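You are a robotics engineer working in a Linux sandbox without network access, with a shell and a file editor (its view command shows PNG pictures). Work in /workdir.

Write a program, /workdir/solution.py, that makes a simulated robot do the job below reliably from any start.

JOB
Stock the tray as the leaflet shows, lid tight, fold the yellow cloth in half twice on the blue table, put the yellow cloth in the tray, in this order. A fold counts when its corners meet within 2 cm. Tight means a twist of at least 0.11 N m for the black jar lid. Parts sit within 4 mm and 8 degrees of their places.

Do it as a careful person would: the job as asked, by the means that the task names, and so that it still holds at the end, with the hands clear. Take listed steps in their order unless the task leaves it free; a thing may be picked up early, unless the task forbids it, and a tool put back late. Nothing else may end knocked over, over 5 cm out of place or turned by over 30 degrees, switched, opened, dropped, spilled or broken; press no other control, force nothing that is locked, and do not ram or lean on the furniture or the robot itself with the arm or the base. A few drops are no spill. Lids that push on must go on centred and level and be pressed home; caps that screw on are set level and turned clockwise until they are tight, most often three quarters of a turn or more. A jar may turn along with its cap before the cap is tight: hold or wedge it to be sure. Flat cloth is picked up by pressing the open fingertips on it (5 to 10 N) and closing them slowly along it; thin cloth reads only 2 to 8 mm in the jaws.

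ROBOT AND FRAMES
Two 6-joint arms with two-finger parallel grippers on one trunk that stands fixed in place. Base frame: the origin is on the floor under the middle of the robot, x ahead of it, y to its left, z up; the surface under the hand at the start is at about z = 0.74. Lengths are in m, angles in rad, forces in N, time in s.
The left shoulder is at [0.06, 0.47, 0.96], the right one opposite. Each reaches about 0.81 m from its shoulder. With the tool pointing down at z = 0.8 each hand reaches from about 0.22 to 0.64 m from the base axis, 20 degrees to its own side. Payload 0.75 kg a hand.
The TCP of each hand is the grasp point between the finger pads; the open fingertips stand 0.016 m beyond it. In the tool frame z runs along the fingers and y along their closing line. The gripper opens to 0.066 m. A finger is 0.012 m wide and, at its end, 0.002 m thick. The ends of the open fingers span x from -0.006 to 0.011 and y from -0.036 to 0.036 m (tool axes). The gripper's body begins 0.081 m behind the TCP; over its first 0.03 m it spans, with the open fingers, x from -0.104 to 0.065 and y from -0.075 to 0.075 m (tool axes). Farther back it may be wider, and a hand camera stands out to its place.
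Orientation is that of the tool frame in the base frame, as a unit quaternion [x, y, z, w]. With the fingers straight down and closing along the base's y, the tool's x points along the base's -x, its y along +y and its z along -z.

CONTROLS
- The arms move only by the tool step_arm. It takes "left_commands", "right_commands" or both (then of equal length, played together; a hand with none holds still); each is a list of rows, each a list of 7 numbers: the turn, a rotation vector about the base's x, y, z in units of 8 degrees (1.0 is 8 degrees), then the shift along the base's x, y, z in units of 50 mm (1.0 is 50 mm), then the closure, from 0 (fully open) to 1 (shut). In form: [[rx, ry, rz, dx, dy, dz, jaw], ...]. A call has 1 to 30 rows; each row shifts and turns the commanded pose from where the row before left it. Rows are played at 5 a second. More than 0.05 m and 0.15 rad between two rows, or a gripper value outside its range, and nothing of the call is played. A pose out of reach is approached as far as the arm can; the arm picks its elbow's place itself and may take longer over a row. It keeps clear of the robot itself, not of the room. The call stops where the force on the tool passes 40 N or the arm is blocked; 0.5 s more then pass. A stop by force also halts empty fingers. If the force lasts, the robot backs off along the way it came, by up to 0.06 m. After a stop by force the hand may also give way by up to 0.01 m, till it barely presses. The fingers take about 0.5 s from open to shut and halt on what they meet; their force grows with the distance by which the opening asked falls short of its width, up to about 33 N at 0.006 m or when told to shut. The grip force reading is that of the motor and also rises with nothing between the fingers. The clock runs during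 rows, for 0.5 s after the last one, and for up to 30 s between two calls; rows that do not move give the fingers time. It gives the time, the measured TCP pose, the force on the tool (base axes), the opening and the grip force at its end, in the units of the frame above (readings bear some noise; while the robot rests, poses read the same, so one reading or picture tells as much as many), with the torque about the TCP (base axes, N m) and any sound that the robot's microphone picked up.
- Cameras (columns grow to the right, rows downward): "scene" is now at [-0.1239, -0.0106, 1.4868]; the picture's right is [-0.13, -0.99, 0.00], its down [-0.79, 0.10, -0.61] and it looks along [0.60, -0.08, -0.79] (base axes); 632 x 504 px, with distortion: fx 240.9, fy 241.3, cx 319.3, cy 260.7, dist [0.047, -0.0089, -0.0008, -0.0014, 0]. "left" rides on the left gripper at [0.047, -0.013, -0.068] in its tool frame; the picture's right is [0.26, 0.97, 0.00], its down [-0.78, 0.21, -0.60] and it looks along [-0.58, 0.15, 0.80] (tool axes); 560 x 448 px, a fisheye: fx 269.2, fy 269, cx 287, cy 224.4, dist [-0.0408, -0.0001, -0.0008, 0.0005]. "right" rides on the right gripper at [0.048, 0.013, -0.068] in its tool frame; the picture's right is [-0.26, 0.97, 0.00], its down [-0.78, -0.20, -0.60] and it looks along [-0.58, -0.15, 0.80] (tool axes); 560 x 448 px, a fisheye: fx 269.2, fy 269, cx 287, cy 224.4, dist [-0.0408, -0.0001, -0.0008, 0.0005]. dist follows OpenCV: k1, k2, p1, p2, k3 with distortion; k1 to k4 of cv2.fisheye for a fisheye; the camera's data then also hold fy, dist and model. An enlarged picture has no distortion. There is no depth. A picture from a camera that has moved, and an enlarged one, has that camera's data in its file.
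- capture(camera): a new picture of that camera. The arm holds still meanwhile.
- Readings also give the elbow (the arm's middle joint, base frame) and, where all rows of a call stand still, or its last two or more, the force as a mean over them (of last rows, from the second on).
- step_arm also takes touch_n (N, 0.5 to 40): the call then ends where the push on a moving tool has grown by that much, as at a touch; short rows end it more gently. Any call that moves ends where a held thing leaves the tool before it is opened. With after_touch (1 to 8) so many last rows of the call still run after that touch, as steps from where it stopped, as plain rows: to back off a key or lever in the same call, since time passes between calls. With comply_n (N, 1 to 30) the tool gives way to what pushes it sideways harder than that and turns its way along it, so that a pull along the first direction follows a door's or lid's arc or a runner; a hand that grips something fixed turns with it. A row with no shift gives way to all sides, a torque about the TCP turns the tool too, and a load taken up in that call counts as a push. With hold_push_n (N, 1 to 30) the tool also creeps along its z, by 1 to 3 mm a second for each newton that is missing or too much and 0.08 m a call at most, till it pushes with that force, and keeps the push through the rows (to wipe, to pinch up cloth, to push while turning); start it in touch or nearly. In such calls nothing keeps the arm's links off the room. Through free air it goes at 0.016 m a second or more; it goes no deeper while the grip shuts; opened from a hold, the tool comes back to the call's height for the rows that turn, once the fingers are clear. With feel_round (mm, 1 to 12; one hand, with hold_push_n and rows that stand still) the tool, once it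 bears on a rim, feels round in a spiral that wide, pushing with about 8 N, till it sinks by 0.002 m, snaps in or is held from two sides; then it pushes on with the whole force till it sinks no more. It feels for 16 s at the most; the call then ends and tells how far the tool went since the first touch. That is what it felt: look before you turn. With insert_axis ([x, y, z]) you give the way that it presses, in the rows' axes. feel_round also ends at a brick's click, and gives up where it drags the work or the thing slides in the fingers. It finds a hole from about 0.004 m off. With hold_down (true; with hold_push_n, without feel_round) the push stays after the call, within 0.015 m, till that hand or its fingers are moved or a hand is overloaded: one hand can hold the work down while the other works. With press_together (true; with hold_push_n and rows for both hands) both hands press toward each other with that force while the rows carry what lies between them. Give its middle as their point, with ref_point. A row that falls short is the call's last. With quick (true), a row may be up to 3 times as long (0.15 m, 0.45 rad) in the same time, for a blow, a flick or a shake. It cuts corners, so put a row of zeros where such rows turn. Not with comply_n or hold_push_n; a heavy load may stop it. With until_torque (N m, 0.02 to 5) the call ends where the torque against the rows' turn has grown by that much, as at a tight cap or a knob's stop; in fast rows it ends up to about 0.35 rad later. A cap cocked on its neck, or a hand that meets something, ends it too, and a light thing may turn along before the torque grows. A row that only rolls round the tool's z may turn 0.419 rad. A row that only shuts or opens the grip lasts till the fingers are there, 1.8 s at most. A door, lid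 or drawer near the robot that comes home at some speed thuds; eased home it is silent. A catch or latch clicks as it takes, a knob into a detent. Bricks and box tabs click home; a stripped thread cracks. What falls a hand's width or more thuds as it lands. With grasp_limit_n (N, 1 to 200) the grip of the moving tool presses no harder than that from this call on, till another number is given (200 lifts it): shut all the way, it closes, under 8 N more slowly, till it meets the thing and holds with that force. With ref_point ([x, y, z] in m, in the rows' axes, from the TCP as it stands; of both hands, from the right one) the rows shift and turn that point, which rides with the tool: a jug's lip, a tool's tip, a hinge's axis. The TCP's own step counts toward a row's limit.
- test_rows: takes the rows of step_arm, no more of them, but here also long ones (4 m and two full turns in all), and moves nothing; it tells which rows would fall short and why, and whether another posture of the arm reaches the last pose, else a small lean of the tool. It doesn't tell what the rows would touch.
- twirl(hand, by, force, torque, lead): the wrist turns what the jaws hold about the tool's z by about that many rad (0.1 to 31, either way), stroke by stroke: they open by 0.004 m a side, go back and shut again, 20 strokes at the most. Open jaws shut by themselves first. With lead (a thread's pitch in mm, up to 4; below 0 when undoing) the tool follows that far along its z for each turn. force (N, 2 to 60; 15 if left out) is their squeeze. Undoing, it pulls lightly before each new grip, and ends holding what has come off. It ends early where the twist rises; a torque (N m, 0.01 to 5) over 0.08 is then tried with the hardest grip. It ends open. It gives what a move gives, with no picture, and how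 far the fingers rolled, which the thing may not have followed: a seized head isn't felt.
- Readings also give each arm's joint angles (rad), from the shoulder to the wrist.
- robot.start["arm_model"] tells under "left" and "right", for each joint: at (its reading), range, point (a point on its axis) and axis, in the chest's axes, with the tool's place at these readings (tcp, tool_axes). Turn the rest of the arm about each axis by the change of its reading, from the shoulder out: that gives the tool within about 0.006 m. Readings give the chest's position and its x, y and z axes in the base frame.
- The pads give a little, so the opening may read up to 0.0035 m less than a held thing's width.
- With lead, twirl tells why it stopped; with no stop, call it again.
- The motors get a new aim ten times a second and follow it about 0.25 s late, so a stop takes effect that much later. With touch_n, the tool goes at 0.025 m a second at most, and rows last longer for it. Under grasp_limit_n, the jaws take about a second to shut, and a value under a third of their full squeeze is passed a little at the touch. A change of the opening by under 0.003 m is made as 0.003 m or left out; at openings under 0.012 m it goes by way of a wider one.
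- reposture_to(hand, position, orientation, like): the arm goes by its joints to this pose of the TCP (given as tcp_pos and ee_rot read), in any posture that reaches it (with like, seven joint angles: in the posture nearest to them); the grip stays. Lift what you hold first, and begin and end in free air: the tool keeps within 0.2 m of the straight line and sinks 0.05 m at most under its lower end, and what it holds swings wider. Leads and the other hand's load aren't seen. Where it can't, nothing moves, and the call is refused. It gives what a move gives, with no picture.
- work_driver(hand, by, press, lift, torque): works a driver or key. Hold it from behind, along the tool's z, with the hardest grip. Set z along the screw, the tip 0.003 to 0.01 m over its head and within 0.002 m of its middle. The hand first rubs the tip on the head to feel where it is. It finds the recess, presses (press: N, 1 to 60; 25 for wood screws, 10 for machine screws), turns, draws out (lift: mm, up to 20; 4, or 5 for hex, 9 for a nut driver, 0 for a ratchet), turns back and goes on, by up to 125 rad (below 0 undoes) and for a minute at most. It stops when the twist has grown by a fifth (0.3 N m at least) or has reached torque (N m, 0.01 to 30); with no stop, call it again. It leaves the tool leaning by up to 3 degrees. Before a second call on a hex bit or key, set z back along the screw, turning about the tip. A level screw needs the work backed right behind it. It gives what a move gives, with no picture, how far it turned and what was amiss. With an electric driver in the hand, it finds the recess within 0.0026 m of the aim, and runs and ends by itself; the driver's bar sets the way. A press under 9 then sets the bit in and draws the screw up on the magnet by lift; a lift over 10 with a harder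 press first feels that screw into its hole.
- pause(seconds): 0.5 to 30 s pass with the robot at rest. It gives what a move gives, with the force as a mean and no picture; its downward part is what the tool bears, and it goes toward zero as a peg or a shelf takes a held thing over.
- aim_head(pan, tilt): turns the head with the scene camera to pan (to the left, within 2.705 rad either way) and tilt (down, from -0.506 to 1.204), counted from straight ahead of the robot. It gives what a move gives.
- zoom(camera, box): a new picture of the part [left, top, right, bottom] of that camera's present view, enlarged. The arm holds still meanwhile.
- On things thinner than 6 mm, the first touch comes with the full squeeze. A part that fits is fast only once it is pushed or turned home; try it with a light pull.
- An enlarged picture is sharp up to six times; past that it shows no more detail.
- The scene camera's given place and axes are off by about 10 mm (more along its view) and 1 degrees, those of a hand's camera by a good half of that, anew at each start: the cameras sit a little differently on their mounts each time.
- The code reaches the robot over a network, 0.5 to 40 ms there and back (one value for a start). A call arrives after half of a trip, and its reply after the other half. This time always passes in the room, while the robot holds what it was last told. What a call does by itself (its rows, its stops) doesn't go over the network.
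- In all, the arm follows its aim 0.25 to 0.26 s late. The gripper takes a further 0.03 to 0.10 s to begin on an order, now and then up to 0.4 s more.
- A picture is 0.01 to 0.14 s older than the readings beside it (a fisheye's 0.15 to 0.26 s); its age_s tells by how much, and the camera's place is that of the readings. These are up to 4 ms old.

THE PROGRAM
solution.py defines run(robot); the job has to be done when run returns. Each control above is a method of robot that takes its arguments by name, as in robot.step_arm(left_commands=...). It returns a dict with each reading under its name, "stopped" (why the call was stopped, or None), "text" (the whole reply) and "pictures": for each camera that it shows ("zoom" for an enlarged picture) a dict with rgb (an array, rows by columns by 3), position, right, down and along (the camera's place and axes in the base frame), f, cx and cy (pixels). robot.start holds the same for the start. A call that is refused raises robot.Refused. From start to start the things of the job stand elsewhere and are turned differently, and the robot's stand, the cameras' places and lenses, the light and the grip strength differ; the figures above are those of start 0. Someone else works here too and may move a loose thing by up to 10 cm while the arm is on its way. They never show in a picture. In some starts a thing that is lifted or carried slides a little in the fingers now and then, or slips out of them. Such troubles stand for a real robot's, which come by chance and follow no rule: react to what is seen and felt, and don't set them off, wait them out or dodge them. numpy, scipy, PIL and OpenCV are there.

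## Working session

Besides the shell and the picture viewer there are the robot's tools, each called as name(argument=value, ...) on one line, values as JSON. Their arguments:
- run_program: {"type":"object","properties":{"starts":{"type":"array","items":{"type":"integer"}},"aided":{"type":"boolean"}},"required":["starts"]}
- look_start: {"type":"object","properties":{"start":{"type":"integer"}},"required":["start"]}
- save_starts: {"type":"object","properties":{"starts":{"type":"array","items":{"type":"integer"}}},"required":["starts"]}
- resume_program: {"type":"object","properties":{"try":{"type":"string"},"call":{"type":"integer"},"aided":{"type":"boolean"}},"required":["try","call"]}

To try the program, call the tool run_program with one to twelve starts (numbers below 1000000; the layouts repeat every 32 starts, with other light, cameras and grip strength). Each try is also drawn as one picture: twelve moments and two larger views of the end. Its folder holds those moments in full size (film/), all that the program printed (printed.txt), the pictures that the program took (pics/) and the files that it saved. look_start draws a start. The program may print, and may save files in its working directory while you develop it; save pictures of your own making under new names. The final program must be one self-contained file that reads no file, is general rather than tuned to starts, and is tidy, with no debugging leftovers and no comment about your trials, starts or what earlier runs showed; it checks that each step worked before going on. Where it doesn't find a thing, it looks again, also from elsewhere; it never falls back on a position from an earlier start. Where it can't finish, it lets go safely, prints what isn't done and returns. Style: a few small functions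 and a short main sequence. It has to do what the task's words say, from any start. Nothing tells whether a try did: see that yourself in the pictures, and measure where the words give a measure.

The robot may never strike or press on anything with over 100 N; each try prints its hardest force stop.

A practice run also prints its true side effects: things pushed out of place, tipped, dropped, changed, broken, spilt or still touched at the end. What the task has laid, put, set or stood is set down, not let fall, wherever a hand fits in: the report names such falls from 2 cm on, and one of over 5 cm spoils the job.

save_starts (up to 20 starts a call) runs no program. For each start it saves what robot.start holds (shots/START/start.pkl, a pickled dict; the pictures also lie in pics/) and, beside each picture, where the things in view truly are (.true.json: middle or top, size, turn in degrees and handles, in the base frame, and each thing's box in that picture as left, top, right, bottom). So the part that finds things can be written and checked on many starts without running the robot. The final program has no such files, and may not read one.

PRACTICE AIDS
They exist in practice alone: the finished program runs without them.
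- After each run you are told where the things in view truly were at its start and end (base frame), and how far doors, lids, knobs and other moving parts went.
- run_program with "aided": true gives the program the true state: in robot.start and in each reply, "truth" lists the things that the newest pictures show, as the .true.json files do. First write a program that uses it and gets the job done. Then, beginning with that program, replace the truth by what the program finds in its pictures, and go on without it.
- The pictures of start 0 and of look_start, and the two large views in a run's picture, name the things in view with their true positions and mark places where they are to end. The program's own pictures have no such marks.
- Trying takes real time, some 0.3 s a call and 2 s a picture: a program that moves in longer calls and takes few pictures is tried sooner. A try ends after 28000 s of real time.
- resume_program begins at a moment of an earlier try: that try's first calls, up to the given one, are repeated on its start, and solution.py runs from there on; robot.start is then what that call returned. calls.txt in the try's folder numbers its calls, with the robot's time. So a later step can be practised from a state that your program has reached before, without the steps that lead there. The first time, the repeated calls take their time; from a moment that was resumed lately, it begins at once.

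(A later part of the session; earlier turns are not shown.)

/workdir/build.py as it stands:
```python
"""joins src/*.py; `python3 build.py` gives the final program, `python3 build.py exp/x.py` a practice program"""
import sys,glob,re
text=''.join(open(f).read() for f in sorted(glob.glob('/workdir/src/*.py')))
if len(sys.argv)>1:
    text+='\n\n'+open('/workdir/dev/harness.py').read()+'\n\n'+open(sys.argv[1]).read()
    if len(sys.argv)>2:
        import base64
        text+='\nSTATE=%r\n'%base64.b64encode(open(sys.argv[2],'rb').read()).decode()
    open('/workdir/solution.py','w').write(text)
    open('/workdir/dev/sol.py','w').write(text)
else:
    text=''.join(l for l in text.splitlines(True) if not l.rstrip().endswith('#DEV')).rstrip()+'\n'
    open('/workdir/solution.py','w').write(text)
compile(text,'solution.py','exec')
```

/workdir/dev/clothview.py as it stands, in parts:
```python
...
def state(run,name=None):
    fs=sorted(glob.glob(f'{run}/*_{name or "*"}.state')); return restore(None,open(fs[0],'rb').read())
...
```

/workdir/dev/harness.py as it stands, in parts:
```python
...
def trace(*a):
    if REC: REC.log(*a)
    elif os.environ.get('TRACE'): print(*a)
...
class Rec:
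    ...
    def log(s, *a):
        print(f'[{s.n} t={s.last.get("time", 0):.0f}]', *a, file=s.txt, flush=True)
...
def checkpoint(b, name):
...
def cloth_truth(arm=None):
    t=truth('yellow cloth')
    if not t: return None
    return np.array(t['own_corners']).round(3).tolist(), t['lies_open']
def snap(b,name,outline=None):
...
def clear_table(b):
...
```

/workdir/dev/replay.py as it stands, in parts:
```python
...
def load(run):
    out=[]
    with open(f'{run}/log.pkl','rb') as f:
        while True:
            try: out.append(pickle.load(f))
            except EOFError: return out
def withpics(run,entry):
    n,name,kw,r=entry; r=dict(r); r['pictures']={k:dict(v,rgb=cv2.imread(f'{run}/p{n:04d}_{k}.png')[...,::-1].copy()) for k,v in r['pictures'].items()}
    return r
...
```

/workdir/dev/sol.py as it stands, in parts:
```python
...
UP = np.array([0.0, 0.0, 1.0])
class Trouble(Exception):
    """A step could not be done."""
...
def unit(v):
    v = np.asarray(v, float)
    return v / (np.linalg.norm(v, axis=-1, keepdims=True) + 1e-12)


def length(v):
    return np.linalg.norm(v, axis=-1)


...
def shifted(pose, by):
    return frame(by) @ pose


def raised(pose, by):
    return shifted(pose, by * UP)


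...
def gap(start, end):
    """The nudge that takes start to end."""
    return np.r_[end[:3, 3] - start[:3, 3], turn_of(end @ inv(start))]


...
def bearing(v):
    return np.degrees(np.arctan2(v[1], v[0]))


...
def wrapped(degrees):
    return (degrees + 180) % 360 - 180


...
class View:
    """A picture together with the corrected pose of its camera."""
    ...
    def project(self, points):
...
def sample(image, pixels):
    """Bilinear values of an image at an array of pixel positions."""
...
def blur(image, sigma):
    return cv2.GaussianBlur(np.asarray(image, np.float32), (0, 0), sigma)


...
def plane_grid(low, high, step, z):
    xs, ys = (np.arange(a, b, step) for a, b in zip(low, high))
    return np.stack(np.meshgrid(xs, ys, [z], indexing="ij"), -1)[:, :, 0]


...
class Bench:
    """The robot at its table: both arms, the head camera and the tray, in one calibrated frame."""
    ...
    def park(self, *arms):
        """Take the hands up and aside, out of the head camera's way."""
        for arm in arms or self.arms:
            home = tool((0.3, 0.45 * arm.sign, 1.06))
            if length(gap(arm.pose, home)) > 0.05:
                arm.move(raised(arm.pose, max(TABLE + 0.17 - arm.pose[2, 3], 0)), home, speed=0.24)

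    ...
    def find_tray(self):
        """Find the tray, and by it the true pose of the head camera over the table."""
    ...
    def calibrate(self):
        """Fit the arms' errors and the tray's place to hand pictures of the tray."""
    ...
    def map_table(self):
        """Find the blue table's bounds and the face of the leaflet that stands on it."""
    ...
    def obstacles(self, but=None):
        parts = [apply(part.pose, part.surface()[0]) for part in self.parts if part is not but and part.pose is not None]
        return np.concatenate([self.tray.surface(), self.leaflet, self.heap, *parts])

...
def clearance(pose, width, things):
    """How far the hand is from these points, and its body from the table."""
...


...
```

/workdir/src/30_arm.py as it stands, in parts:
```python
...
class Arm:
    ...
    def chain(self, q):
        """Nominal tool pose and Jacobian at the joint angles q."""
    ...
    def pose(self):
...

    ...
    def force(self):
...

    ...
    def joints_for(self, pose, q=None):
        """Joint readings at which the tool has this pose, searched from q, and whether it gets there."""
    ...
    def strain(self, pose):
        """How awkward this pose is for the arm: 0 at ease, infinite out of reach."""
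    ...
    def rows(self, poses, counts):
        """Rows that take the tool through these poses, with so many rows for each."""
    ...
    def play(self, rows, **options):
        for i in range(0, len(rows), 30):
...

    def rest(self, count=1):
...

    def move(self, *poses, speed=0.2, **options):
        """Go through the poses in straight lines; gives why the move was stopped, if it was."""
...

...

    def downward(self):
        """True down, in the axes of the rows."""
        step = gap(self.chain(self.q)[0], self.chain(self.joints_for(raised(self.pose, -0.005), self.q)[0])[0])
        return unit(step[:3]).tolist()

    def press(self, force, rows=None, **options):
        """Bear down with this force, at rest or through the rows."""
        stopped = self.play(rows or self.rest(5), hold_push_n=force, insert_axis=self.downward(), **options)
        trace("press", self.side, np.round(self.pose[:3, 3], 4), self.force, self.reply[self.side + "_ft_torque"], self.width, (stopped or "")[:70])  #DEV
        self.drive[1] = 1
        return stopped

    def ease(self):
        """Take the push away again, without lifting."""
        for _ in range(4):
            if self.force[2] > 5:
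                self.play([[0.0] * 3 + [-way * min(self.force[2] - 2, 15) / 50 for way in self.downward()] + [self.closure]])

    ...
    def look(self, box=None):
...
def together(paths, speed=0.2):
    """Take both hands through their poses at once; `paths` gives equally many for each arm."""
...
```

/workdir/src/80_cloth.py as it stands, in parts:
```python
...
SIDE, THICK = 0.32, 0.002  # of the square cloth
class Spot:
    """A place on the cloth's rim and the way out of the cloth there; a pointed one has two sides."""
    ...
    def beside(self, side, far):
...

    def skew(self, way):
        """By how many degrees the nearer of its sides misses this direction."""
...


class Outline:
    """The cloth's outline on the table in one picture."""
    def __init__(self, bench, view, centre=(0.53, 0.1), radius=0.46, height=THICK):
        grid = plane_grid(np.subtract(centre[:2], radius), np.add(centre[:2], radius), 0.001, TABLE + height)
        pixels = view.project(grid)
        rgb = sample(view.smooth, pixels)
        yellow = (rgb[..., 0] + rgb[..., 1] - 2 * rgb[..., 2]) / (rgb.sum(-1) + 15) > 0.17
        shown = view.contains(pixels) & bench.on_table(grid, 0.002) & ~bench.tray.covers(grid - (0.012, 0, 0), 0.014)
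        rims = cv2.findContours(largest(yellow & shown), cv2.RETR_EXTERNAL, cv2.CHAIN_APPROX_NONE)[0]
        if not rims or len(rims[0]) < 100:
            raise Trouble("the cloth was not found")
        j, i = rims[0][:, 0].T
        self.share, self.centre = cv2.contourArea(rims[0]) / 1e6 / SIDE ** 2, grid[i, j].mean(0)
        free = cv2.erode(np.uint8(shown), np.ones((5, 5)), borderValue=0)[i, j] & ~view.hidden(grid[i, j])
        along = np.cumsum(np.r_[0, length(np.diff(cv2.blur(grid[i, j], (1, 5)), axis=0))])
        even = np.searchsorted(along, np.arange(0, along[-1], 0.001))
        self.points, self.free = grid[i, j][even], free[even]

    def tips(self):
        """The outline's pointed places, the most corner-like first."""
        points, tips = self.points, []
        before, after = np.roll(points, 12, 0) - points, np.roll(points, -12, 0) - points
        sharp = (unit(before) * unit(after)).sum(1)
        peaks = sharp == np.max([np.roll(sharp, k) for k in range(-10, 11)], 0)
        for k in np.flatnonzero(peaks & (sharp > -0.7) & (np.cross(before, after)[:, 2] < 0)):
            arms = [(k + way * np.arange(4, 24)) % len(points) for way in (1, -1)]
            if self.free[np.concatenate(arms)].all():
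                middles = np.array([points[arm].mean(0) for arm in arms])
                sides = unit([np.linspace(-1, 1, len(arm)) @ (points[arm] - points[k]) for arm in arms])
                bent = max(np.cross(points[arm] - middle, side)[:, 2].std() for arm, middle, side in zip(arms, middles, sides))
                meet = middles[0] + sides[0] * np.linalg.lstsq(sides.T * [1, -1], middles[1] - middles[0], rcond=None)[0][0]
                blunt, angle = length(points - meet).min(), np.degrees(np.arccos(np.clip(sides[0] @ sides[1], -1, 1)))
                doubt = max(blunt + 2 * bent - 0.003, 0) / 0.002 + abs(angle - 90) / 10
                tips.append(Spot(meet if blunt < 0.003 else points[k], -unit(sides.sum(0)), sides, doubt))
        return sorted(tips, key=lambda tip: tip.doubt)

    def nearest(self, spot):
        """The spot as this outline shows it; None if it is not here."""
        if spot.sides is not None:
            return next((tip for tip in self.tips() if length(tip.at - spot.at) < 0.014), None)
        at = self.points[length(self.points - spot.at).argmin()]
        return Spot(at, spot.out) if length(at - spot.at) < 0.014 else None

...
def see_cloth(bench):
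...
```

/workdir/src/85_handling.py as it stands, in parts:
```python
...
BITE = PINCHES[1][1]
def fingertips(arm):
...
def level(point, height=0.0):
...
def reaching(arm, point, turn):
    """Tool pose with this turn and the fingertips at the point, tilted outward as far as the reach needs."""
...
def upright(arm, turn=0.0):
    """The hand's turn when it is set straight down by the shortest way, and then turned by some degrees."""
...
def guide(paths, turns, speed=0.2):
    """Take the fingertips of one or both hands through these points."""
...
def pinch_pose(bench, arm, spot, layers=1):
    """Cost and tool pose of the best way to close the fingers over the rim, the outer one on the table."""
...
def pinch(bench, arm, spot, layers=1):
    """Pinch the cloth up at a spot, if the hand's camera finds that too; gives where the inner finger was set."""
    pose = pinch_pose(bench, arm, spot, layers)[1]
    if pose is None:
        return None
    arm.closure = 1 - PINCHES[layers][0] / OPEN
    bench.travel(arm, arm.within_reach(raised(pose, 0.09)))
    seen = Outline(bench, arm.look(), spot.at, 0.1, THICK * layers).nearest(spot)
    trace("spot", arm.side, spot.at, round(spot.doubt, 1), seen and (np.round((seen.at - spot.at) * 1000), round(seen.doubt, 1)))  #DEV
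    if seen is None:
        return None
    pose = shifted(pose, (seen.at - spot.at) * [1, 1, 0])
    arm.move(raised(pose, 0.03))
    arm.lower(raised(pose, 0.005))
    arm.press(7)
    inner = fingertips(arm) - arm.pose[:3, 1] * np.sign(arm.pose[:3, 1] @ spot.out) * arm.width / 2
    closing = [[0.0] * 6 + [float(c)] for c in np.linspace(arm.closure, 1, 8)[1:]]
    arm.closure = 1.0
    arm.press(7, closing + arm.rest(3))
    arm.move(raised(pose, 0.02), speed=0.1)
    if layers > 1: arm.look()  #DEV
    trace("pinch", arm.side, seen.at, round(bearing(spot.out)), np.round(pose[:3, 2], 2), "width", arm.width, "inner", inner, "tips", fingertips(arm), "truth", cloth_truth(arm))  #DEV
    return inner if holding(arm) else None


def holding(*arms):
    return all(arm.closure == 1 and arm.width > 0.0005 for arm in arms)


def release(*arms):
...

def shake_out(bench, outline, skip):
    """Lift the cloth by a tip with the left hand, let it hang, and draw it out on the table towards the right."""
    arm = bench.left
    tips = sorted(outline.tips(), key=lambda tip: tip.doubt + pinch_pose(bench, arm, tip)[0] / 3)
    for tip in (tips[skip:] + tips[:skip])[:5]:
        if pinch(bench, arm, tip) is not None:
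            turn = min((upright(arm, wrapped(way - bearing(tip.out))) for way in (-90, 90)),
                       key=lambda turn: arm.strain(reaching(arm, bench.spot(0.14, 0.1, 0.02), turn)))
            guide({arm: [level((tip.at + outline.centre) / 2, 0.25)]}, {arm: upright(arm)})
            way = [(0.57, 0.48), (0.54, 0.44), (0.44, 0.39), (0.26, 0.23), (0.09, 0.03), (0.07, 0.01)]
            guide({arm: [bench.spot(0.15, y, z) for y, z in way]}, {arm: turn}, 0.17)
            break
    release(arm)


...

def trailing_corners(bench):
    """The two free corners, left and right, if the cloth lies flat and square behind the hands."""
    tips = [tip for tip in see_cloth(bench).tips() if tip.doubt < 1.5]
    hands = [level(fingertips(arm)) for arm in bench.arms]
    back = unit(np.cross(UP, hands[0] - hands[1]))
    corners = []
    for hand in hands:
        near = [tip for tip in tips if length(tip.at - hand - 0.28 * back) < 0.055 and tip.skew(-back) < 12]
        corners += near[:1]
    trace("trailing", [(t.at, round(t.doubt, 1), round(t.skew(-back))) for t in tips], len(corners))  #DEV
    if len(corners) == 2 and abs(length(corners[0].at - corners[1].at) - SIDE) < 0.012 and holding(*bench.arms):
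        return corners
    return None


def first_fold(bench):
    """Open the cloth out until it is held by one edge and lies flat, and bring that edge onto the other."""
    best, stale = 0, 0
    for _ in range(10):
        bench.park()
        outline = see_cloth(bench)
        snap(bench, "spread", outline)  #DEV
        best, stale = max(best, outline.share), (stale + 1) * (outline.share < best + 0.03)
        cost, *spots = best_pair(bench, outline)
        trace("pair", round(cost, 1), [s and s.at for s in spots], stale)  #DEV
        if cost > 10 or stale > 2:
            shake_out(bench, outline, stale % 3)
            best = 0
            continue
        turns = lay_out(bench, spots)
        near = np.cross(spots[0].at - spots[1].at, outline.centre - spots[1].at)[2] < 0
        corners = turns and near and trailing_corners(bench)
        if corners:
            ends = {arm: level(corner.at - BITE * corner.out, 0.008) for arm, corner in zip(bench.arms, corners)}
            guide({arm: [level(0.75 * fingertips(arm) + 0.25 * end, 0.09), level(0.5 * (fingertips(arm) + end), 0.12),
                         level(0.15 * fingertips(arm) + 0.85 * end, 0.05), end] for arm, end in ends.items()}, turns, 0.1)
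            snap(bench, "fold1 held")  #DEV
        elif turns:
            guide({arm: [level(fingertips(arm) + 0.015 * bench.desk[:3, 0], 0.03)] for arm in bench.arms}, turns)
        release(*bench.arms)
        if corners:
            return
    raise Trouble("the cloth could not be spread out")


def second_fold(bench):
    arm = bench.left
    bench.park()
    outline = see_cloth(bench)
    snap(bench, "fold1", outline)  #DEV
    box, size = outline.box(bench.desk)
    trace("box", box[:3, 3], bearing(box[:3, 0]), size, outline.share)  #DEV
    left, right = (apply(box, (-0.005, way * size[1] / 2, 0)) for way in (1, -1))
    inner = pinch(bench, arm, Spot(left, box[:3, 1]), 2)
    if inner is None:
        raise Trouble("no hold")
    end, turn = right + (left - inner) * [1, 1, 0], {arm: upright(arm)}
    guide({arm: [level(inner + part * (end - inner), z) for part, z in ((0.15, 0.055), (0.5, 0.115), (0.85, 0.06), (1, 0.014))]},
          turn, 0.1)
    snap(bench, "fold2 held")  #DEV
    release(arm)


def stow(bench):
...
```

View /tmp/m.png

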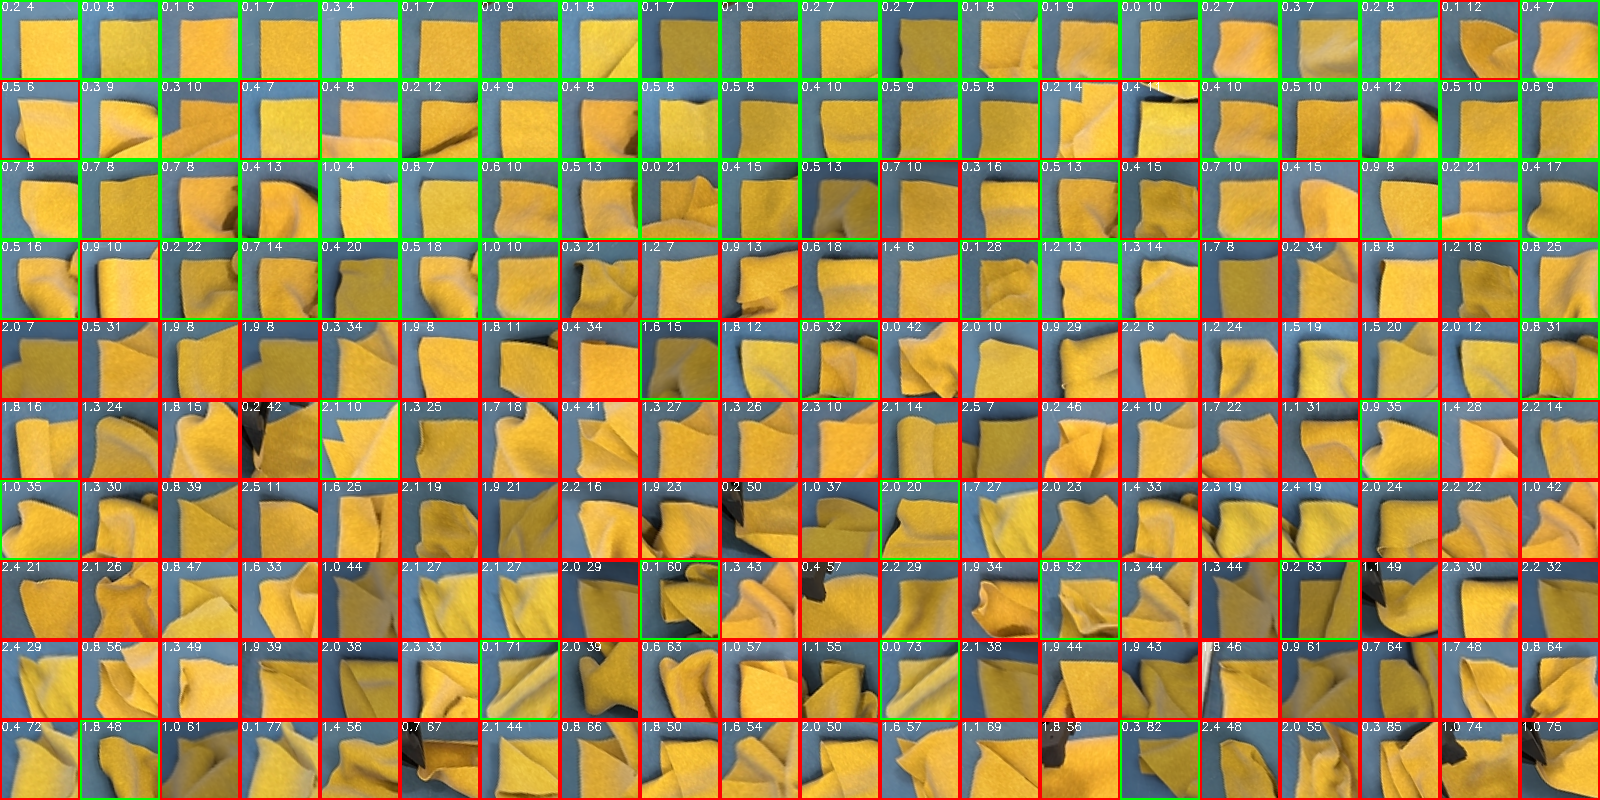

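```bash
cd /workdir && python3 - <<'E'
p='src/30_arm.py'; s=open(p).read()
s=s.replace('''    def downward(self):
        """True down, in the axes of the rows."""
        step = gap(self.chain(self.q)[0], self.chain(self.joints_for(raised(self.pose, -0.005), self.q)[0])[0])
        return unit(step[:3]).tolist()
''','''    def way(self, direction):
        """A true direction in the axes of the rows."""
        q = self.joints_for(shifted(self.pose, 0.005 * direction), self.q)[0]
        return unit(gap(self.chain(self.joints_for(self.pose, self.q)[0])[0], self.chain(q)[0])[:3])

    def nudge(self, shift):
        """One plain row for a small true shift."""
        return [0.0, 0.0, 0.0, *map(float, self.way(unit(shift)) * length(shift) / 0.05), self.closure]
''')
s=s.replace("insert_axis=self.downward()","insert_axis=self.way(-UP).tolist()")
s=s.replace("self.play([[0.0] * 3 + [-way * min(self.force[2] - 2, 15) / 50 for way in self.downward()] + [self.closure]])","self.play([self.nudge(UP * min(self.force[2] - 2, 15) / 1000)])")
open(p,'w').write(s)
p='src/80_cloth.py'; s=open(p).read()
s=s.replace('''        self.points, self.free = grid[i, j][even], free[even]
''','''        self.points, self.free, self.view = grid[i, j][even], free[even], view
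''')
s=s.replace('''                doubt = max(blunt + 2 * bent - 0.003, 0) / 0.002 + abs(angle - 90) / 10
                tips.append(Spot(meet if blunt < 0.003 else points[k], -unit(sides.sum(0)), sides, doubt))
        return sorted(tips, key=lambda tip: tip.doubt)
''','''                at = meet if blunt < 0.003 else points[k]
                doubt = max(blunt + 2 * bent - 0.003, 0) / 0.002 + abs(angle - 90) / 10 + self.creases(at, sides)
                tips.append(Spot(at, -unit(sides.sum(0)), sides, doubt))
        return sorted(tips, key=lambda tip: tip.doubt)

    def creases(self, at, sides):
        """How strongly shadows of folds or other layers show just inside a tip."""
        patch = at + plane_grid((0.004, 0.004), (0.036, 0.036), 0.001, 0)[..., :2] @ sides
        shade = np.log(blur(sample(self.view.rgb, self.view.project(patch))[..., :2].sum(-1), 1.5) + 1)
        return np.clip((np.percentile(np.hypot(*np.gradient(shade)), 95) - 0.01) / 0.015, 0, 2.5)
''')
s=s.replace("length(tip.at - spot.at) < 0.014), None)","length(tip.at - spot.at) < 0.018), None)").replace("length(at - spot.at) < 0.014","length(at - spot.at) < 0.018")
open(p,'w').write(s)
p='src/85_handling.py'; s=open(p).read()
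a=s.index("    inner = fingertips(arm) - arm.pose[:3, 1]"); b=s.index("def holding")
s=s[:a]+'''    inward = -arm.pose[:3, 1] * np.sign(arm.pose[:3, 1] @ spot.out) * arm.width / 2
    inner, closures = fingertips(arm) + inward, np.linspace(arm.closure, 1, 8)[1:]
    inward = inward * [1, 1, 0] * VARIANT["still"]
    arm.closure = 1.0
    arm.press(7, [arm.nudge(inward / 7)[:6] + [float(closure)] for closure in closures] + arm.rest(3))
    trace("closed", np.round((fingertips(arm) - inner) * 1000, 1))  #DEV
    arm.move(shifted(pose, inward + 0.02 * UP), speed=0.1)
    arm.look()  #DEV
    trace("pinch", arm.side, seen.at, round(bearing(spot.out)), np.round(pose[:3, 2], 2), "width", arm.width, "inner", inner, "tips", fingertips(arm), "truth", cloth_truth(arm))  #DEV
    return inner if holding(arm) else None


'''+s[b:]
a=s.index("def shake_out"); b=s.index("def trailing_corners")
s=s[:a]+'''def by_ease(bench, arm, costs):
    """The spots of these (cost, spot) pairs that the hand can reach, the best first."""
    costs = [(cost + pinch_pose(bench, arm, spot)[0] / 4, spot) for cost, spot in costs]
    return [spot for cost, spot in sorted(costs, key=lambda c: c[0]) if cost < np.inf]


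def shake_out(bench, outline):
    """Lift the cloth by a tip with the left hand, let it hang, and draw it out on the table, keeping hold."""
    arm, way = bench.left, unit(bench.spot(0.3, 0.4) - bench.spot(0, 0))
    for tip in by_ease(bench, arm, [(tip.doubt, tip) for tip in outline.tips()])[:5]:
        if pinch(bench, arm, tip) is not None:
            start = bench.spot(0.03, aside(bench) + 0.02)
            turn = min((upright(arm, wrapped(bearing(way) + flip - bearing(tip.out))) for flip in (0, 180)),
                       key=lambda turn: sum(arm.strain(reaching(arm, start + far * way, turn)) for far in (0.1, 0.5)))
            guide({arm: [level((tip.at + outline.centre) / 2, 0.25)]}, {arm: upright(arm)})
            path = [(0.12, 0.48), (0, 0.48), (0.03, 0.44), (0.13, 0.39), (0.31, 0.23), (0.48, 0.04), (0.5, 0.02)]
            guide({arm: [level(start + far * way, z) for far, z in path]}, {arm: turn}, 0.17)
            return


def aside(bench):
    """How much farther from the tray than needed the cloth is worked, to be in the middle between the arms."""
    return max(-0.155 - bench.spot(0, 0)[1], 0)


def partners(bench, outline):
    """Spots for the right hand, the best first, when the left one holds a corner."""
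    anchor, costs = level(fingertips(bench.left)), []
    for tip in outline.tips():
        far = length(anchor - tip.at)
        if far > 0.355:  # held by opposite corners, the other two would hang one on the other
            costs += [(tip.doubt + 2, tip.beside(side, 0.09)) for side in tip.sides]
        elif far > 0.2:
            costs.append((1.5 * tip.doubt + abs(far - SIDE + 0.7 * BITE) / 0.05 + tip.skew(anchor - tip.at) / 30, tip))
    trace("partners", [(round(c, 1), round(length(s.at - anchor), 2)) for c, s in costs])  #DEV
    return by_ease(bench, bench.right, [(cost, spot) for cost, spot in costs if cost < 7])


def free_edge(bench, outline):
    """Two neighbouring corners that lie flat where the left and the right hand can take them, if there are such."""
    tips, edges = [tip for tip in outline.tips() if tip.doubt < 1.5], []
    for left in tips:
        for right in tips:
            chord = left.at - right.at
            if (-0.04 < length(chord) - SIDE < 0.015 and max(left.skew(-chord), right.skew(chord)) < 20 and chord[1] > 0.05
                    and max(pinch_pose(bench, arm, tip)[0] for arm, tip in zip(bench.arms, (left, right))) < np.inf):
                edges.append((left, right))
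    return min(edges, key=lambda edge: edge[0].at[0] + edge[1].at[0], default=None)


def lay_out(bench, apart, margin, depth=0.297):
    """Stretch the cloth between the hands, let it hang and draw it over the table's near edge onto the table."""
    chord = fingertips(bench.left) - fingertips(bench.right)
    turns = {arm: upright(arm, wrapped(bearing(bench.desk[:3, 1]) - bearing(chord))) for arm in bench.arms}
    middle = max(margin, aside(bench) + 0.055) + apart / 2
    trace("lay", apart, middle)  #DEV
    guide({arm: [level(fingertips(arm), 0.16)] for arm in bench.arms}, {arm: upright(arm) for arm in bench.arms})
    way = [(0.1, depth + 0.05), (-0.03, depth + 0.03), (-0.03, depth - 0.05), (0.1, depth - 0.09), (depth - 0.045, 0.09),
           (depth + 0.018, 0.06)]
    for part, speed in ((way[:2], 0.2), (way[2:], 0.12)):
        guide({arm: [bench.spot(x, middle + arm.sign * apart / 2, z) for x, z in part] for arm in bench.arms}, turns, speed)
        snap(bench, "lay")  #DEV
    return turns


def set_down(bench):
    """Lower both hands, as far as there is room for them, and open the right one."""
    things = bench.obstacles()
    together({arm: [next((pose for down in (0.04, 0.03, 0.02, 0.01)
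                          if clearance(pose := shifted(arm.pose, (0.01, 0, -down)), 0.04, things) > 0.008), arm.pose)]
              for arm in bench.arms})
    release(bench.right)


'''+s[b:]
a=s.index("def first_fold"); b=s.index("def second_fold")
s=s[:a]+'''def fold_back(bench, turns, corners):
    """Bring the held corners onto the free ones and let go there."""
    ends = {arm: level(corner.at - BITE * corner.out, 0.008) for arm, corner in zip(bench.arms, corners)}
    guide({arm: [level(fingertips(arm) + part * (end - fingertips(arm)), z)
                 for part, z in ((0.2, 0.09), (0.47, 0.12), (0.85, 0.05), (1, 0.008))] for arm, end in ends.items()}, turns, 0.1)
    snap(bench, "fold1 held")  #DEV
    release(*bench.arms)


def first_fold(bench):
    """Open the cloth out step by step until the hands have it by one edge, and fold it by that."""
    left, right, lays = *bench.arms, 0
    for _ in range(12):
        bench.park(*[arm for arm in bench.arms if not holding(arm)])
        outline = see_cloth(bench)
        snap(bench, "spread", outline)  #DEV
        edge = free_edge(bench, outline)
        spots = partners(bench, outline) if holding(left) and lays < 3 and not edge else []
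        trace("step", "edge" if edge else len(spots), lays)  #DEV
        if holding(left) and not spots:
            release(left)
            if not edge:
                continue
        if edge:
            lays = 1
            if all(pinch(bench, arm, tip) is not None for arm, tip in zip(bench.arms, edge)):
                turns = lay_out(bench, SIDE - 1.5 * BITE, 0.055)
                near = np.cross(edge[0].at - edge[1].at, outline.centre - edge[1].at)[2] < 0
                if near and (corners := trailing_corners(bench)):
                    return fold_back(bench, turns, corners)
                set_down(bench)
        elif spots:
            lays += 1
            for spot in spots[:3]:
                if (inner := pinch(bench, right, spot)) is not None:
                    corner = spot.doubt < 1.5 and spot.sides is not None
                    lay_out(bench, length((inner - fingertips(left))[:2]), *((0.06, 0.297) if corner else (0.1, 0.25)))
                    set_down(bench)
                    break
        else:
            lays = 0
            shake_out(bench, outline)
    raise Trouble("the cloth could not be spread out")


'''+s[b:]
open(p,'w').write(s)
E
cat > exp/cloth2.py <<'E'
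VARIANT={}
def run(robot):
    robot=Rec(robot); b=Bench(robot)
    b.park(); b.find_tray(); b.calibrate(); b.map_table(); clear_table(b); b.park()
    checkpoint(b,'clear')
    k=int(round(robot.start['left_tcp_pos'][0]*1e4)); VARIANT['still']=[1,0,1][k%3]; trace('variant',VARIANT)
    try:
        first_fold(b); checkpoint(b,'fold1'); second_fold(b); checkpoint(b,'fold2'); stow(b); b.park(); snap(b,'end')
    except Trouble as e: print(e)
E
python3 build.py exp/cloth2.py && cat > dev/t.py <<'E'
from clothview import *
import time
for r,s,n in (('014',0,116),('014',10,96),('014',10,116),('015',18,249)):
    run=f'runs/{r}_start{s}'; b=state(run,'clear'); log=load(run)
    b.left.reply=[e for e in log[:n] if e[1]=='step_arm' and 'left_commands' in e[2]][-1][3]
    e=log[n-1]; v=View(withpics(run,e)['pictures']['zoom'],b.correction)
    t=time.time(); o=Outline(b,v); ed=free_edge(b,o); print(s,n,round(o.share,2),ed and [t.at for t in ed],[p.at for p in partners(b,o)],time.time()-t)
print(b.left.nudge(np.array([0.003,0,0])),b.left.nudge(np.zeros(3)),b.left.way(-UP))
E
TRACE=1 python3 dev/t.py
```

```text
partners [(np.float64(2.1), np.float64(0.53)), (np.float64(2.1), np.float64(0.41)), (np.float64(5.7), np.float64(0.23)), (np.float64(5.3), np.float64(0.34)), (np.float64(5.3), np.float64(0.47)), (np.float64(6.3), np.float64(0.54)), (np.float64(6.3), np.float64(0.66))]
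0 116 0.82 [array([0.4052, 0.2447, 0.742 ]), array([ 0.2612, -0.0412,  0.742 ])] [array([0.2964, 0.0416, 0.742 ]), array([ 0.3436, -0.0775,  0.742 ]), array([ 0.5669, -0.0124,  0.742 ])] 0.4370131492614746
partners [(np.float64(2.5), np.float64(0.34)), (np.float64(2.5), np.float64(0.34))]
10 96 0.7 None [array([0.3903, 0.0534, 0.742 ])] 0.2066941261291504
partners [(np.float64(1.3), np.float64(0.25)), (np.float64(8.4), np.float64(0.34))]
10 116 0.53 None [array([0.3028, 0.0838, 0.742 ])] 0.18965911865234375
partners [(np.float64(5.2), np.float64(0.24)), (np.float64(2.7), np.float64(0.56)), (np.float64(2.7), np.float64(0.46)), (np.float64(4.3), np.float64(0.36)), (np.float64(4.3), np.float64(0.5)), (np.float64(10.6), np.float64(0.55)), (np.float64(10.6), np.float64(0.61)), (np.float64(22.1), np.float64(0.52)), (np.float64(22.1), np.float64(0.7))]
18 249 0.87 [array([0.3138, 0.2132, 0.742 ]), array([ 0.3051, -0.105 ,  0.742 ])] [array([ 0.3156, -0.0156,  0.742 ]), array([ 0.3951, -0.105 ,  0.742 ])] 0.27360081672668457
[0.0, 0.0, 0.0, 0.05999801551015422, 0.0003399271791113314, -0.0003501184328714953, 0.0] [0.0, 0.0, 0.0, 0.0, 0.0, 0.0, 0.0] [-0.0083 -0.0005 -1.    ]
```

run_program(starts=[0,1,2,3,5,8,18,22], aided=true)

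```text
start 0: the program ran to its end; ended at 438 s after 298 calls; force stops 0; side effects: trial jar on the floor; trial lid on the floor; trial stick on the floor; trial spray on the floor; trial roller broken; compress cloth is still touched; picture: runs/016_start0/film.png
truly, at the start (base frame, m): white tester jar middle [0.428, 0.024, 0.766], turned -115.0 degrees; tester spray middle [0.358, 0.119, 0.779], turned 15.0 degrees; orange roll-on middle [0.615, 0.052, 0.775], turned -66.0 degrees; massage stick middle [0.475, -0.083, 0.749], turned -88.0 degrees; black jar lid middle [0.501, 0.01, 0.747], turned -99.0 degrees; yellow cloth middle [0.541, 0.269, 0.758], its own corners [[0.503, 0.198, 0.741], [0.442, 0.336, 0.742], [0.588, 0.251, 0.767], [0.619, 0.146, 0.741]], 29% lying open; blue table top [0.546, 0.018, 0.74], turned 90.0 degrees; tray top [0.416, -0.282, 0.746], turned -90.0 degrees; wooden tray middle [0.45, -0.282, 0.755], turned -90.0 degrees; red coupling middle [0.516, 0.572, 0.748], turned 90.0 degrees
truly, at the end (base frame, m): yellow cloth middle [0.462, 0.061, 0.745], its own corners [[0.324, 0.2, 0.741], [0.36, -0.102, 0.75], [0.486, -0.081, 0.742], [0.497, 0.197, 0.767]], 65% lying open; blue table top [0.546, 0.018, 0.74], turned 90.0 degrees; tray top [0.416, -0.282, 0.746], turned -90.0 degrees; tray leaflet middle [0.736, -0.2, 0.873], turned -89.0 degrees; wooden tray middle [0.45, -0.282, 0.755], turned -90.0 degrees; red coupling middle [0.516, 0.572, 0.748], turned 90.0 degrees; nozzle stand middle [0.776, 0.57, 0.853], turned -90.0 degrees
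truly, parts that move: gift box inner wall turns from 90 (shut) to 0 (open) degrees: -0 at the start, -0 to -0 on the way, -0 at the end; gift box right front ear turns from 90 (shut) to 0 (open) degrees: -0 at the start, -0 to -0 on the way, -0 at the end; gift box wall top turns from 90 (shut) to 0 (open) degrees: -0 at the start, -0 to -0 on the way, -0 at the end; gift box front wall turns from 90 (shut) to 0 (open) degrees: -0 at the start, -0 to -0 on the way, -0 at the end
the cloth could not be spread out

start 1: the program ran to its end; ended at 402 s after 275 calls; force stops 0; side effects: trial jar on the floor; trial lid on the floor; trial stick on the floor; trial spray on the floor; trial roller broken; picture: runs/016_start1/film.png
truly, at the start (base frame, m): white tester jar middle [0.428, 0.22, 0.766], turned 163.0 degrees; tester spray middle [0.39, 0.119, 0.779], turned -48.0 degrees; orange roll-on middle [0.472, 0.031, 0.775], turned -25.0 degrees; massage stick middle [0.454, -0.083, 0.749], turned -62.0 degrees; black jar lid middle [0.347, 0.009, 0.747], turned 91.0 degrees; yellow cloth middle [0.548, 0.353, 0.757], its own corners [[0.504, 0.285, 0.741], [0.478, 0.408, 0.769], [0.589, 0.332, 0.768], [0.615, 0.229, 0.742]], 28% lying open; blue table top [0.546, 0.018, 0.74], turned 90.0 degrees; tray top [0.416, -0.282, 0.746], turned -90.0 degrees; wooden tray middle [0.45, -0.282, 0.755], turned -90.0 degrees
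truly, at the end (base frame, m): orange roll-on middle [-8.449, 3.441, -59.965], turned -24.0 degrees; yellow cloth middle [0.479, 0.132, 0.75], its own corners [[0.509, 0.199, 0.748], [0.394, -0.028, 0.753], [0.395, 0.163, 0.751], [0.562, 0.285, 0.741]], 48% lying open; blue table top [0.546, 0.018, 0.74], turned 90.0 degrees; tray top [0.416, -0.282, 0.746], turned -90.0 degrees; spray carton middle [0.346, -0.56, 0.756], turned -6.0 degrees; yellow plug middle [0.624, 0.573, 0.746], turned 90.0 degrees; red coupling middle [0.516, 0.572, 0.748], turned 90.0 degrees; soap middle [0.461, -0.56, 0.75], turned -6.0 degrees; nozzle stand middle [0.776, 0.57, 0.853], turned -90.0 degrees; wooden tray middle [0.45, -0.282, 0.755], turned -90.0 degrees; balm tin middle [0.551, -0.565, 0.749], turned -90.0 degrees; gift box inner wall middle [0.446, -0.673, 0.741], turned to -0.0 degrees (shut 90.0, open 0.0); gift box right front ear middle [0.326, -0.726, 0.741], turned to -0.0 degrees (shut 90.0, open 0.0); gift box wall top middle [0.446, -0.7, 0.741], turned to -0.0 degrees (shut 90.0, open 0.0); blue coupling middle [0.461, 0.672, 0.748], turned 90.0 degrees; tray leaflet middle [0.729, -0.145, 0.873], turned -92.0 degrees
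truly, parts that move: gift box inner wall turns from 90 (shut) to 0 (open) degrees: -0 at the start, -0 to -0 on the way, -0 at the end; gift box right front ear turns from 90 (shut) to 0 (open) degrees: -0 at the start, -0 to -0 on the way, -0 at the end; gift box wall top turns from 90 (shut) to 0 (open) degrees: -0 at the start, -0 to -0 on the way, -0 at the end; gift box front wall turns from 90 (shut) to 0 (open) degrees: -0 at the start, -0 to -0 on the way, -0 at the end
the cloth could not be spread out

start 2: the program ran to its end; ended at 475 s after 294 calls; force stops 0; side effects: trial jar on the floor; trial lid on the floor; trial spray on the floor; trial roller broken; compress cloth is still touched; picture: runs/016_start2/film.png
truly, at the start (base frame, m): white tester jar middle [0.544, 0.084, 0.766], turned 114.0 degrees; tester spray middle [0.508, 0.185, 0.779], turned 75.0 degrees; orange roll-on middle [0.28, 0.043, 0.775], turned -27.0 degrees; massage stick middle [0.412, -0.047, 0.749], turned -74.0 degrees; black jar lid middle [0.459, 0.07, 0.747], turned -119.0 degrees; yellow cloth middle [0.57, 0.298, 0.758], its own corners [[0.517, 0.238, 0.741], [0.494, 0.38, 0.742], [0.631, 0.268, 0.755], [0.627, 0.163, 0.741]], 28% lying open; blue table top [0.546, 0.018, 0.74], turned 90.0 degrees; tray top [0.416, -0.282, 0.746], turned -90.0 degrees; wooden tray middle [0.45, -0.282, 0.755], turned -90.0 degrees; tray leaflet middle [0.746, -0.186, 0.873], turned -91.0 degrees
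truly, at the end (base frame, m): yellow cloth middle [0.47, 0.076, 0.75], its own corners [[0.549, 0.143, 0.765], [0.313, 0.167, 0.752], [0.53, 0.151, 0.768], [0.524, -0.074, 0.743]], 38% lying open; blue table top [0.546, 0.018, 0.74], turned 90.0 degrees; tray top [0.416, -0.282, 0.746], turned -90.0 degrees; wooden tray middle [0.45, -0.282, 0.755], turned -90.0 degrees; tray leaflet middle [0.746, -0.186, 0.873], turned -91.0 degrees; red coupling middle [0.516, 0.572, 0.748], turned 90.0 degrees
truly, parts that move: gift box inner wall turns from 90 (shut) to 0 (open) degrees: -0 at the start, -0 to -0 on the way, -0 at the end; gift box right front ear turns from 90 (shut) to 0 (open) degrees: -0 at the start, -0 to -0 on the way, -0 at the end; gift box wall top turns from 90 (shut) to 0 (open) degrees: -0 at the start, -0 to -0 on the way, -0 at the end; gift box front wall turns from 90 (shut) to 0 (open) degrees: -0 at the start, -0 to -0 on the way, -0 at the end
the cloth could not be spread out

start 3: the program ran to its end; ended at 490 s after 330 calls; force stops 0; side effects: trial jar on the floor; trial lid on the floor; trial stick on the floor; trial spray on the floor; trial roller on the floor; picture: runs/016_start3/film.png
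truly, at the start (base frame, m): white tester jar middle [0.498, 0.133, 0.766], turned 73.0 degrees; tester spray middle [0.442, 0.022, 0.779], turned -59.0 degrees; orange roll-on middle [0.492, -0.109, 0.775], turned 145.0 degrees; massage stick middle [0.376, -0.092, 0.749], turned -107.0 degrees; black jar lid middle [0.315, 0.026, 0.747], turned -125.0 degrees; yellow cloth middle [0.529, 0.352, 0.758], its own corners [[0.484, 0.29, 0.741], [0.429, 0.433, 0.753], [0.563, 0.338, 0.778], [0.616, 0.258, 0.743]], 29% lying open; blue table top [0.546, 0.018, 0.74], turned 90.0 degrees; tray top [0.416, -0.282, 0.746], turned -90.0 degrees; wooden tray middle [0.45, -0.282, 0.755], turned -90.0 degrees; tray leaflet middle [0.739, -0.124, 0.873], turned -89.0 degrees
truly, at the end (base frame, m): massage stick middle [0.267, -0.251, 0.01], turned -89.0 degrees; yellow cloth middle [0.461, 0.061, 0.745], its own corners [[0.448, -0.15, 0.741], [0.316, 0.116, 0.75], [0.501, 0.258, 0.741], [0.433, 0.012, 0.744]], 59% lying open; blue table top [0.546, 0.018, 0.74], turned 90.0 degrees; tray top [0.416, -0.282, 0.746], turned -90.0 degrees; spray carton middle [0.346, -0.56, 0.756], turned -6.0 degrees; red coupling middle [0.516, 0.572, 0.748], turned 90.0 degrees; soap middle [0.461, -0.56, 0.75], turned -6.0 degrees; yellow plug middle [0.624, 0.573, 0.746], turned 90.0 degrees; wooden tray middle [0.45, -0.282, 0.755], turned -90.0 degrees; gift box inner wall middle [0.446, -0.673, 0.741], turned to -0.0 degrees (shut 90.0, open 0.0); balm tin middle [0.551, -0.565, 0.749], turned -90.0 degrees; tray leaflet middle [0.739, -0.124, 0.873], turned -89.0 degrees; nozzle stand middle [0.776, 0.57, 0.853], turned -90.0 degrees; gift box right front ear middle [0.325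, -0.726, 0.741], turned to -0.0 degrees (shut 90.0, open 0.0); gift box wall top middle [0.446, -0.7, 0.741], turned to -0.0 degrees (shut 90.0, open 0.0); gift box front wall middle [0.446, -0.728, 0.741], turned to -0.0 degrees (shut 90.0, open 0.0)
truly, parts that move: gift box inner wall turns from 90 (shut) to 0 (open) degrees: -0 at the start, -0 to -0 on the way, -0 at the end; gift box right front ear turns from 90 (shut) to 0 (open) degrees: -0 at the start, -0 to -0 on the way, -0 at the end; gift box wall top turns from 90 (shut) to 0 (open) degrees: -0 at the start, -0 to -0 on the way, -0 at the end; gift box front wall turns from 90 (shut) to 0 (open) degrees: -0 at the start, -0 to -0 on the way, -0 at the end
the cloth could not be spread out

start 5: the program ran to its end; ended at 283 s after 185 calls; force stops 0; side effects: trial lid on the floor; trial stick on the floor; trial spray on the floor; trial roller broken; picture: runs/016_start5/film.png
truly, at the start (base frame, m): white tester jar middle [0.507, 0.015, 0.766], turned 103.0 degrees; tester spray middle [0.508, 0.206, 0.779], turned -122.0 degrees; orange roll-on middle [0.418, -0.022, 0.775], turned 173.0 degrees; massage stick middle [0.405, 0.033, 0.749], turned -100.0 degrees; black jar lid middle [0.341, 0.144, 0.747], turned -74.0 degrees; yellow cloth middle [0.585, 0.425, 0.758], its own corners [[0.574, 0.35, 0.741], [0.493, 0.452, 0.766], [0.609, 0.419, 0.78], [0.707, 0.349, 0.742]], 26% lying open; blue table top [0.546, 0.118, 0.74], turned 90.0 degrees; tray top [0.416, -0.182, 0.746], turned -90.0 degrees; wooden tray middle [0.45, -0.182, 0.755], turned -90.0 degrees; red coupling middle [0.516, 0.672, 0.748], turned 90.0 degrees
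truly, at the end (base frame, m): white tester jar middle [0.191, 0.099, 0.068], turned 54.0 degrees; orange roll-on middle [-8.447, 3.555, -59.965], turned 172.0 degrees; massage stick middle [0.196, 0.161, 0.01], turned 105.0 degrees; black jar lid middle [0.236, 0.186, 0.007], turned -31.0 degrees; yellow cloth middle [0.477, 0.176, 0.749], its own corners [[0.586, 0.372, 0.753], [0.47, 0.12, 0.761], [0.399, -0.013, 0.741], [0.395, 0.21, 0.745]], 40% lying open; blue table top [0.546, 0.118, 0.74], turned 90.0 degrees; tray top [0.416, -0.182, 0.746], turned -90.0 degrees; spray carton middle [0.346, -0.46, 0.756], turned -6.0 degrees; yellow plug middle [0.624, 0.673, 0.746], turned 90.0 degrees; red coupling middle [0.516, 0.672, 0.748], turned 90.0 degrees; soap middle [0.461, -0.46, 0.75], turned -6.0 degrees; gift box right front ear middle [0.325, -0.626, 0.741], turned to -0.0 degrees (shut 90.0, open 0.0); gift box inner wall middle [0.446, -0.573, 0.741], turned to -0.0 degrees (shut 90.0, open 0.0); nozzle stand middle [0.776, 0.67, 0.853], turned -90.0 degrees; gift box wall top middle [0.446, -0.6, 0.741], turned to -0.0 degrees (shut 90.0, open 0.0); gift box front wall middle [0.446, -0.628, 0.741], turned to -0.0 degrees (shut 90.0, open 0.0)
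truly, parts that move: gift box right front ear turns from 90 (shut) to 0 (open) degrees: -0 at the start, -0 to -0 on the way, -0 at the end; gift box inner wall turns from 90 (shut) to 0 (open) degrees: -0 at the start, -0 to -0 on the way, -0 at the end; gift box wall top turns from 90 (shut) to 0 (open) degrees: -0 at the start, -0 to -0 on the way, -0 at the end; gift box front wall turns from 90 (shut) to 0 (open) degrees: -0 at the start, -0 to -0 on the way, -0 at the end; gift box right side turns from 90 (shut) to 0 (open) degrees: 0 at the start, 0 to 0 on the way, 0 at the end
the cloth could not be spread out

start 8: the program ran to its end; ended at 290 s after 220 calls; force stops 0; side effects: trial jar on the floor; trial lid on the floor; trial stick on the floor; trial spray on the floor; compress cloth on the floor; trial roller broken; picture: runs/016_start8/film.png
truly, at the start (base frame, m): white tester jar middle [0.502, 0.214, 0.766], turned 130.0 degrees; tester spray middle [0.611, 0.081, 0.779], turned 102.0 degrees; orange roll-on middle [0.343, 0.042, 0.775], turned -9.0 degrees; massage stick middle [0.431, 0.026, 0.749], turned -119.0 degrees; black jar lid middle [0.538, 0.003, 0.747], turned -108.0 degrees; yellow cloth middle [0.587, 0.379, 0.758], its own corners [[0.549, 0.308, 0.741], [0.5, 0.455, 0.741], [0.642, 0.381, 0.771], [0.644, 0.257, 0.741]], 30% lying open; blue table top [0.596, 0.068, 0.74], turned 90.0 degrees; tray top [0.466, -0.232, 0.746], turned -90.0 degrees; wooden tray middle [0.5, -0.232, 0.755], turned -90.0 degrees
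truly, at the end (base frame, m): white tester jar middle [0.296, 0.157, 0.022], turned 107.0 degrees; tester spray middle [0.554, -0.007, 0.015], turned 63.0 degrees; orange roll-on middle [-8.401, 3.497, -59.965], turned -9.0 degrees; massage stick middle [-0.051, 0.331, 0.01], turned -88.0 degrees; yellow cloth middle [0.259, 0.283, 0.012], its own corners [[0.288, 0.193, 0.023], [0.134, 0.376, 0.007], [0.211, 0.404, 0.006], [0.34, 0.175, 0.01]], 31% lying open; blue table top [0.596, 0.068, 0.74], turned 90.0 degrees; tray top [0.466, -0.232, 0.746], turned -90.0 degrees; spray carton middle [0.396, -0.51, 0.756], turned -6.0 degrees; soap middle [0.511, -0.51, 0.75], turned -6.0 degrees; gift box right front ear middle [0.376, -0.676, 0.741], turned to -0.0 degrees (shut 90.0, open 0.0); gift box inner wall middle [0.496, -0.623, 0.741], turned to -0.0 degrees (shut 90.0, open 0.0); gift box wall top middle [0.496, -0.65, 0.741], turned to -0.0 degrees (shut 90.0, open 0.0); gift box front wall middle [0.496, -0.677, 0.741], turned to -0.0 degrees (shut 90.0, open 0.0); balm tin middle [0.601, -0.515, 0.749], turned -90.0 degrees; wooden tray middle [0.5, -0.232, 0.755], turned -90.0 degrees; red coupling middle [0.566, 0.622, 0.748], turned 90.0 degrees
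truly, parts that move: gift box right front ear turns from 90 (shut) to 0 (open) degrees: -0 at the start, -0 to -0 on the way, -0 at the end; gift box inner wall turns from 90 (shut) to 0 (open) degrees: -0 at the start, -0 to -0 on the way, -0 at the end; gift box wall top turns from 90 (shut) to 0 (open) degrees: -0 at the start, -0 to -0 on the way, -0 at the end; gift box front wall turns from 90 (shut) to 0 (open) degrees: -0 at the start, -0 to -0 on the way, -0 at the end
the cloth could not be spread out

start 18: the program ran to its end; ended at 353 s after 230 calls; force stops 0; side effects: trial lid on the floor; trial stick on the floor; trial spray on the floor; trial roller broken; compress cloth is still touched; picture: runs/016_start18/film.png
truly, at the start (base frame, m): white tester jar middle [0.57, 0.025, 0.766], turned -174.0 degrees; tester spray middle [0.495, -0.16, 0.779], turned -116.0 degrees; orange roll-on middle [0.379, -0.088, 0.775], turned 86.0 degrees; massage stick middle [0.412, -0.151, 0.749], turned -123.0 degrees; black jar lid middle [0.521, -0.062, 0.747], turned -28.0 degrees; yellow cloth middle [0.515, 0.242, 0.757], its own corners [[0.45, 0.182, 0.741], [0.457, 0.339, 0.743], [0.566, 0.229, 0.756], [0.565, 0.132, 0.741]], 29% lying open; blue table top [0.546, -0.032, 0.74], turned 90.0 degrees; tray top [0.416, -0.332, 0.746], turned -90.0 degrees
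truly, at the end (base frame, m): white tester jar middle [0.618, 0.057, 0.762], turned 120.0 degrees; yellow cloth middle [0.476, 0.093, 0.749], its own corners [[0.582, 0.261, 0.781], [0.407, 0.119, 0.741], [0.37, -0.067, 0.744], [0.47, 0.019, 0.782]], 50% lying open; blue table top [0.546, -0.032, 0.74], turned 90.0 degrees; tray top [0.416, -0.332, 0.746], turned -90.0 degrees; yellow plug middle [0.624, 0.523, 0.746], turned 90.0 degrees; red coupling middle [0.516, 0.522, 0.748], turned 90.0 degrees; nozzle stand middle [0.776, 0.52, 0.853], turned -90.0 degrees; wooden tray middle [0.45, -0.332, 0.755], turned -90.0 degrees; blue coupling middle [0.461, 0.622, 0.748], turned 90.0 degrees; yellow switch box middle [0.776, 0.65, 0.787], turned -90.0 degrees; tray leaflet middle [0.74, -0.267, 0.873], turned -90.0 degrees
truly, parts that move: gift box inner wall turns from 90 (shut) to 0 (open) degrees: -0 at the start, -0 to -0 on the way, -0 at the end
the cloth could not be spread out

start 22: the program ran to its end; ended at 448 s after 328 calls; force stops 0; side effects: trial jar on the floor; trial lid on the floor; trial stick on the floor; trial spray on the floor; trial roller broken; picture: runs/016_start22/film.png
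truly, at the start (base frame, m): white tester jar middle [0.499, 0.01, 0.766], turned -136.0 degrees; tester spray middle [0.444, 0.144, 0.779], turned 176.0 degrees; orange roll-on middle [0.545, 0.153, 0.775], turned -170.0 degrees; massage stick middle [0.435, -0.09, 0.749], turned -56.0 degrees; black jar lid middle [0.576, -0.104, 0.747], turned -17.0 degrees; yellow cloth middle [0.602, 0.344, 0.757], its own corners [[0.551, 0.283, 0.741], [0.54, 0.451, 0.746], [0.644, 0.32, 0.76], [0.657, 0.205, 0.741]], 30% lying open; blue table top [0.596, 0.018, 0.74], turned 90.0 degrees; tray top [0.466, -0.282, 0.746], turned -90.0 degrees
truly, at the end (base frame, m): white tester jar middle [0.229, 0.284, 0.022], turned -133.0 degrees; tester spray middle [0.221, 0.945, 0.015], turned 97.0 degrees; orange roll-on middle [-8.394, 3.447, -59.966], turned -169.0 degrees; massage stick middle [0.234, -0.163, 0.01], turned -56.0 degrees; black jar lid middle [0.214, -0.222, 0.007], turned -82.0 degrees; yellow cloth middle [0.49, 0.044, 0.745], its own corners [[0.477, -0.048, 0.761], [0.467, -0.037, 0.741], [0.306, 0.114, 0.741], [0.577, 0.204, 0.752]], 63% lying open; blue table top [0.596, 0.018, 0.74], turned 90.0 degrees; tray top [0.466, -0.282, 0.746], turned -90.0 degrees; spray carton middle [0.396, -0.56, 0.756], turned -6.0 degrees; soap middle [0.511, -0.56, 0.75], turned -6.0 degrees; red coupling middle [0.566, 0.572, 0.748], turned 90.0 degrees; wooden tray middle [0.5, -0.282, 0.755], turned -90.0 degrees; gift box right front ear middle [0.375, -0.726, 0.741], turned to -0.0 degrees (shut 90.0, open 0.0); gift box inner wall middle [0.496, -0.673, 0.741], turned to -0.0 degrees (shut 90.0, open 0.0)
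truly, parts that move: gift box right front ear turns from 90 (shut) to 0 (open) degrees: -0 at the start, -0 to -0 on the way, -0 at the end; gift box inner wall turns from 90 (shut) to 0 (open) degrees: -0 at the start, -0 to -0 on the way, -0 at the end; gift box wall top turns from 90 (shut) to 0 (open) degrees: -0 at the start, -0 to -0 on the way, -0 at the end; gift box front wall turns from 90 (shut) to 0 (open) degrees: -0 at the start, -0 to -0 on the way, -0 at the end
the cloth could not be spread out
```

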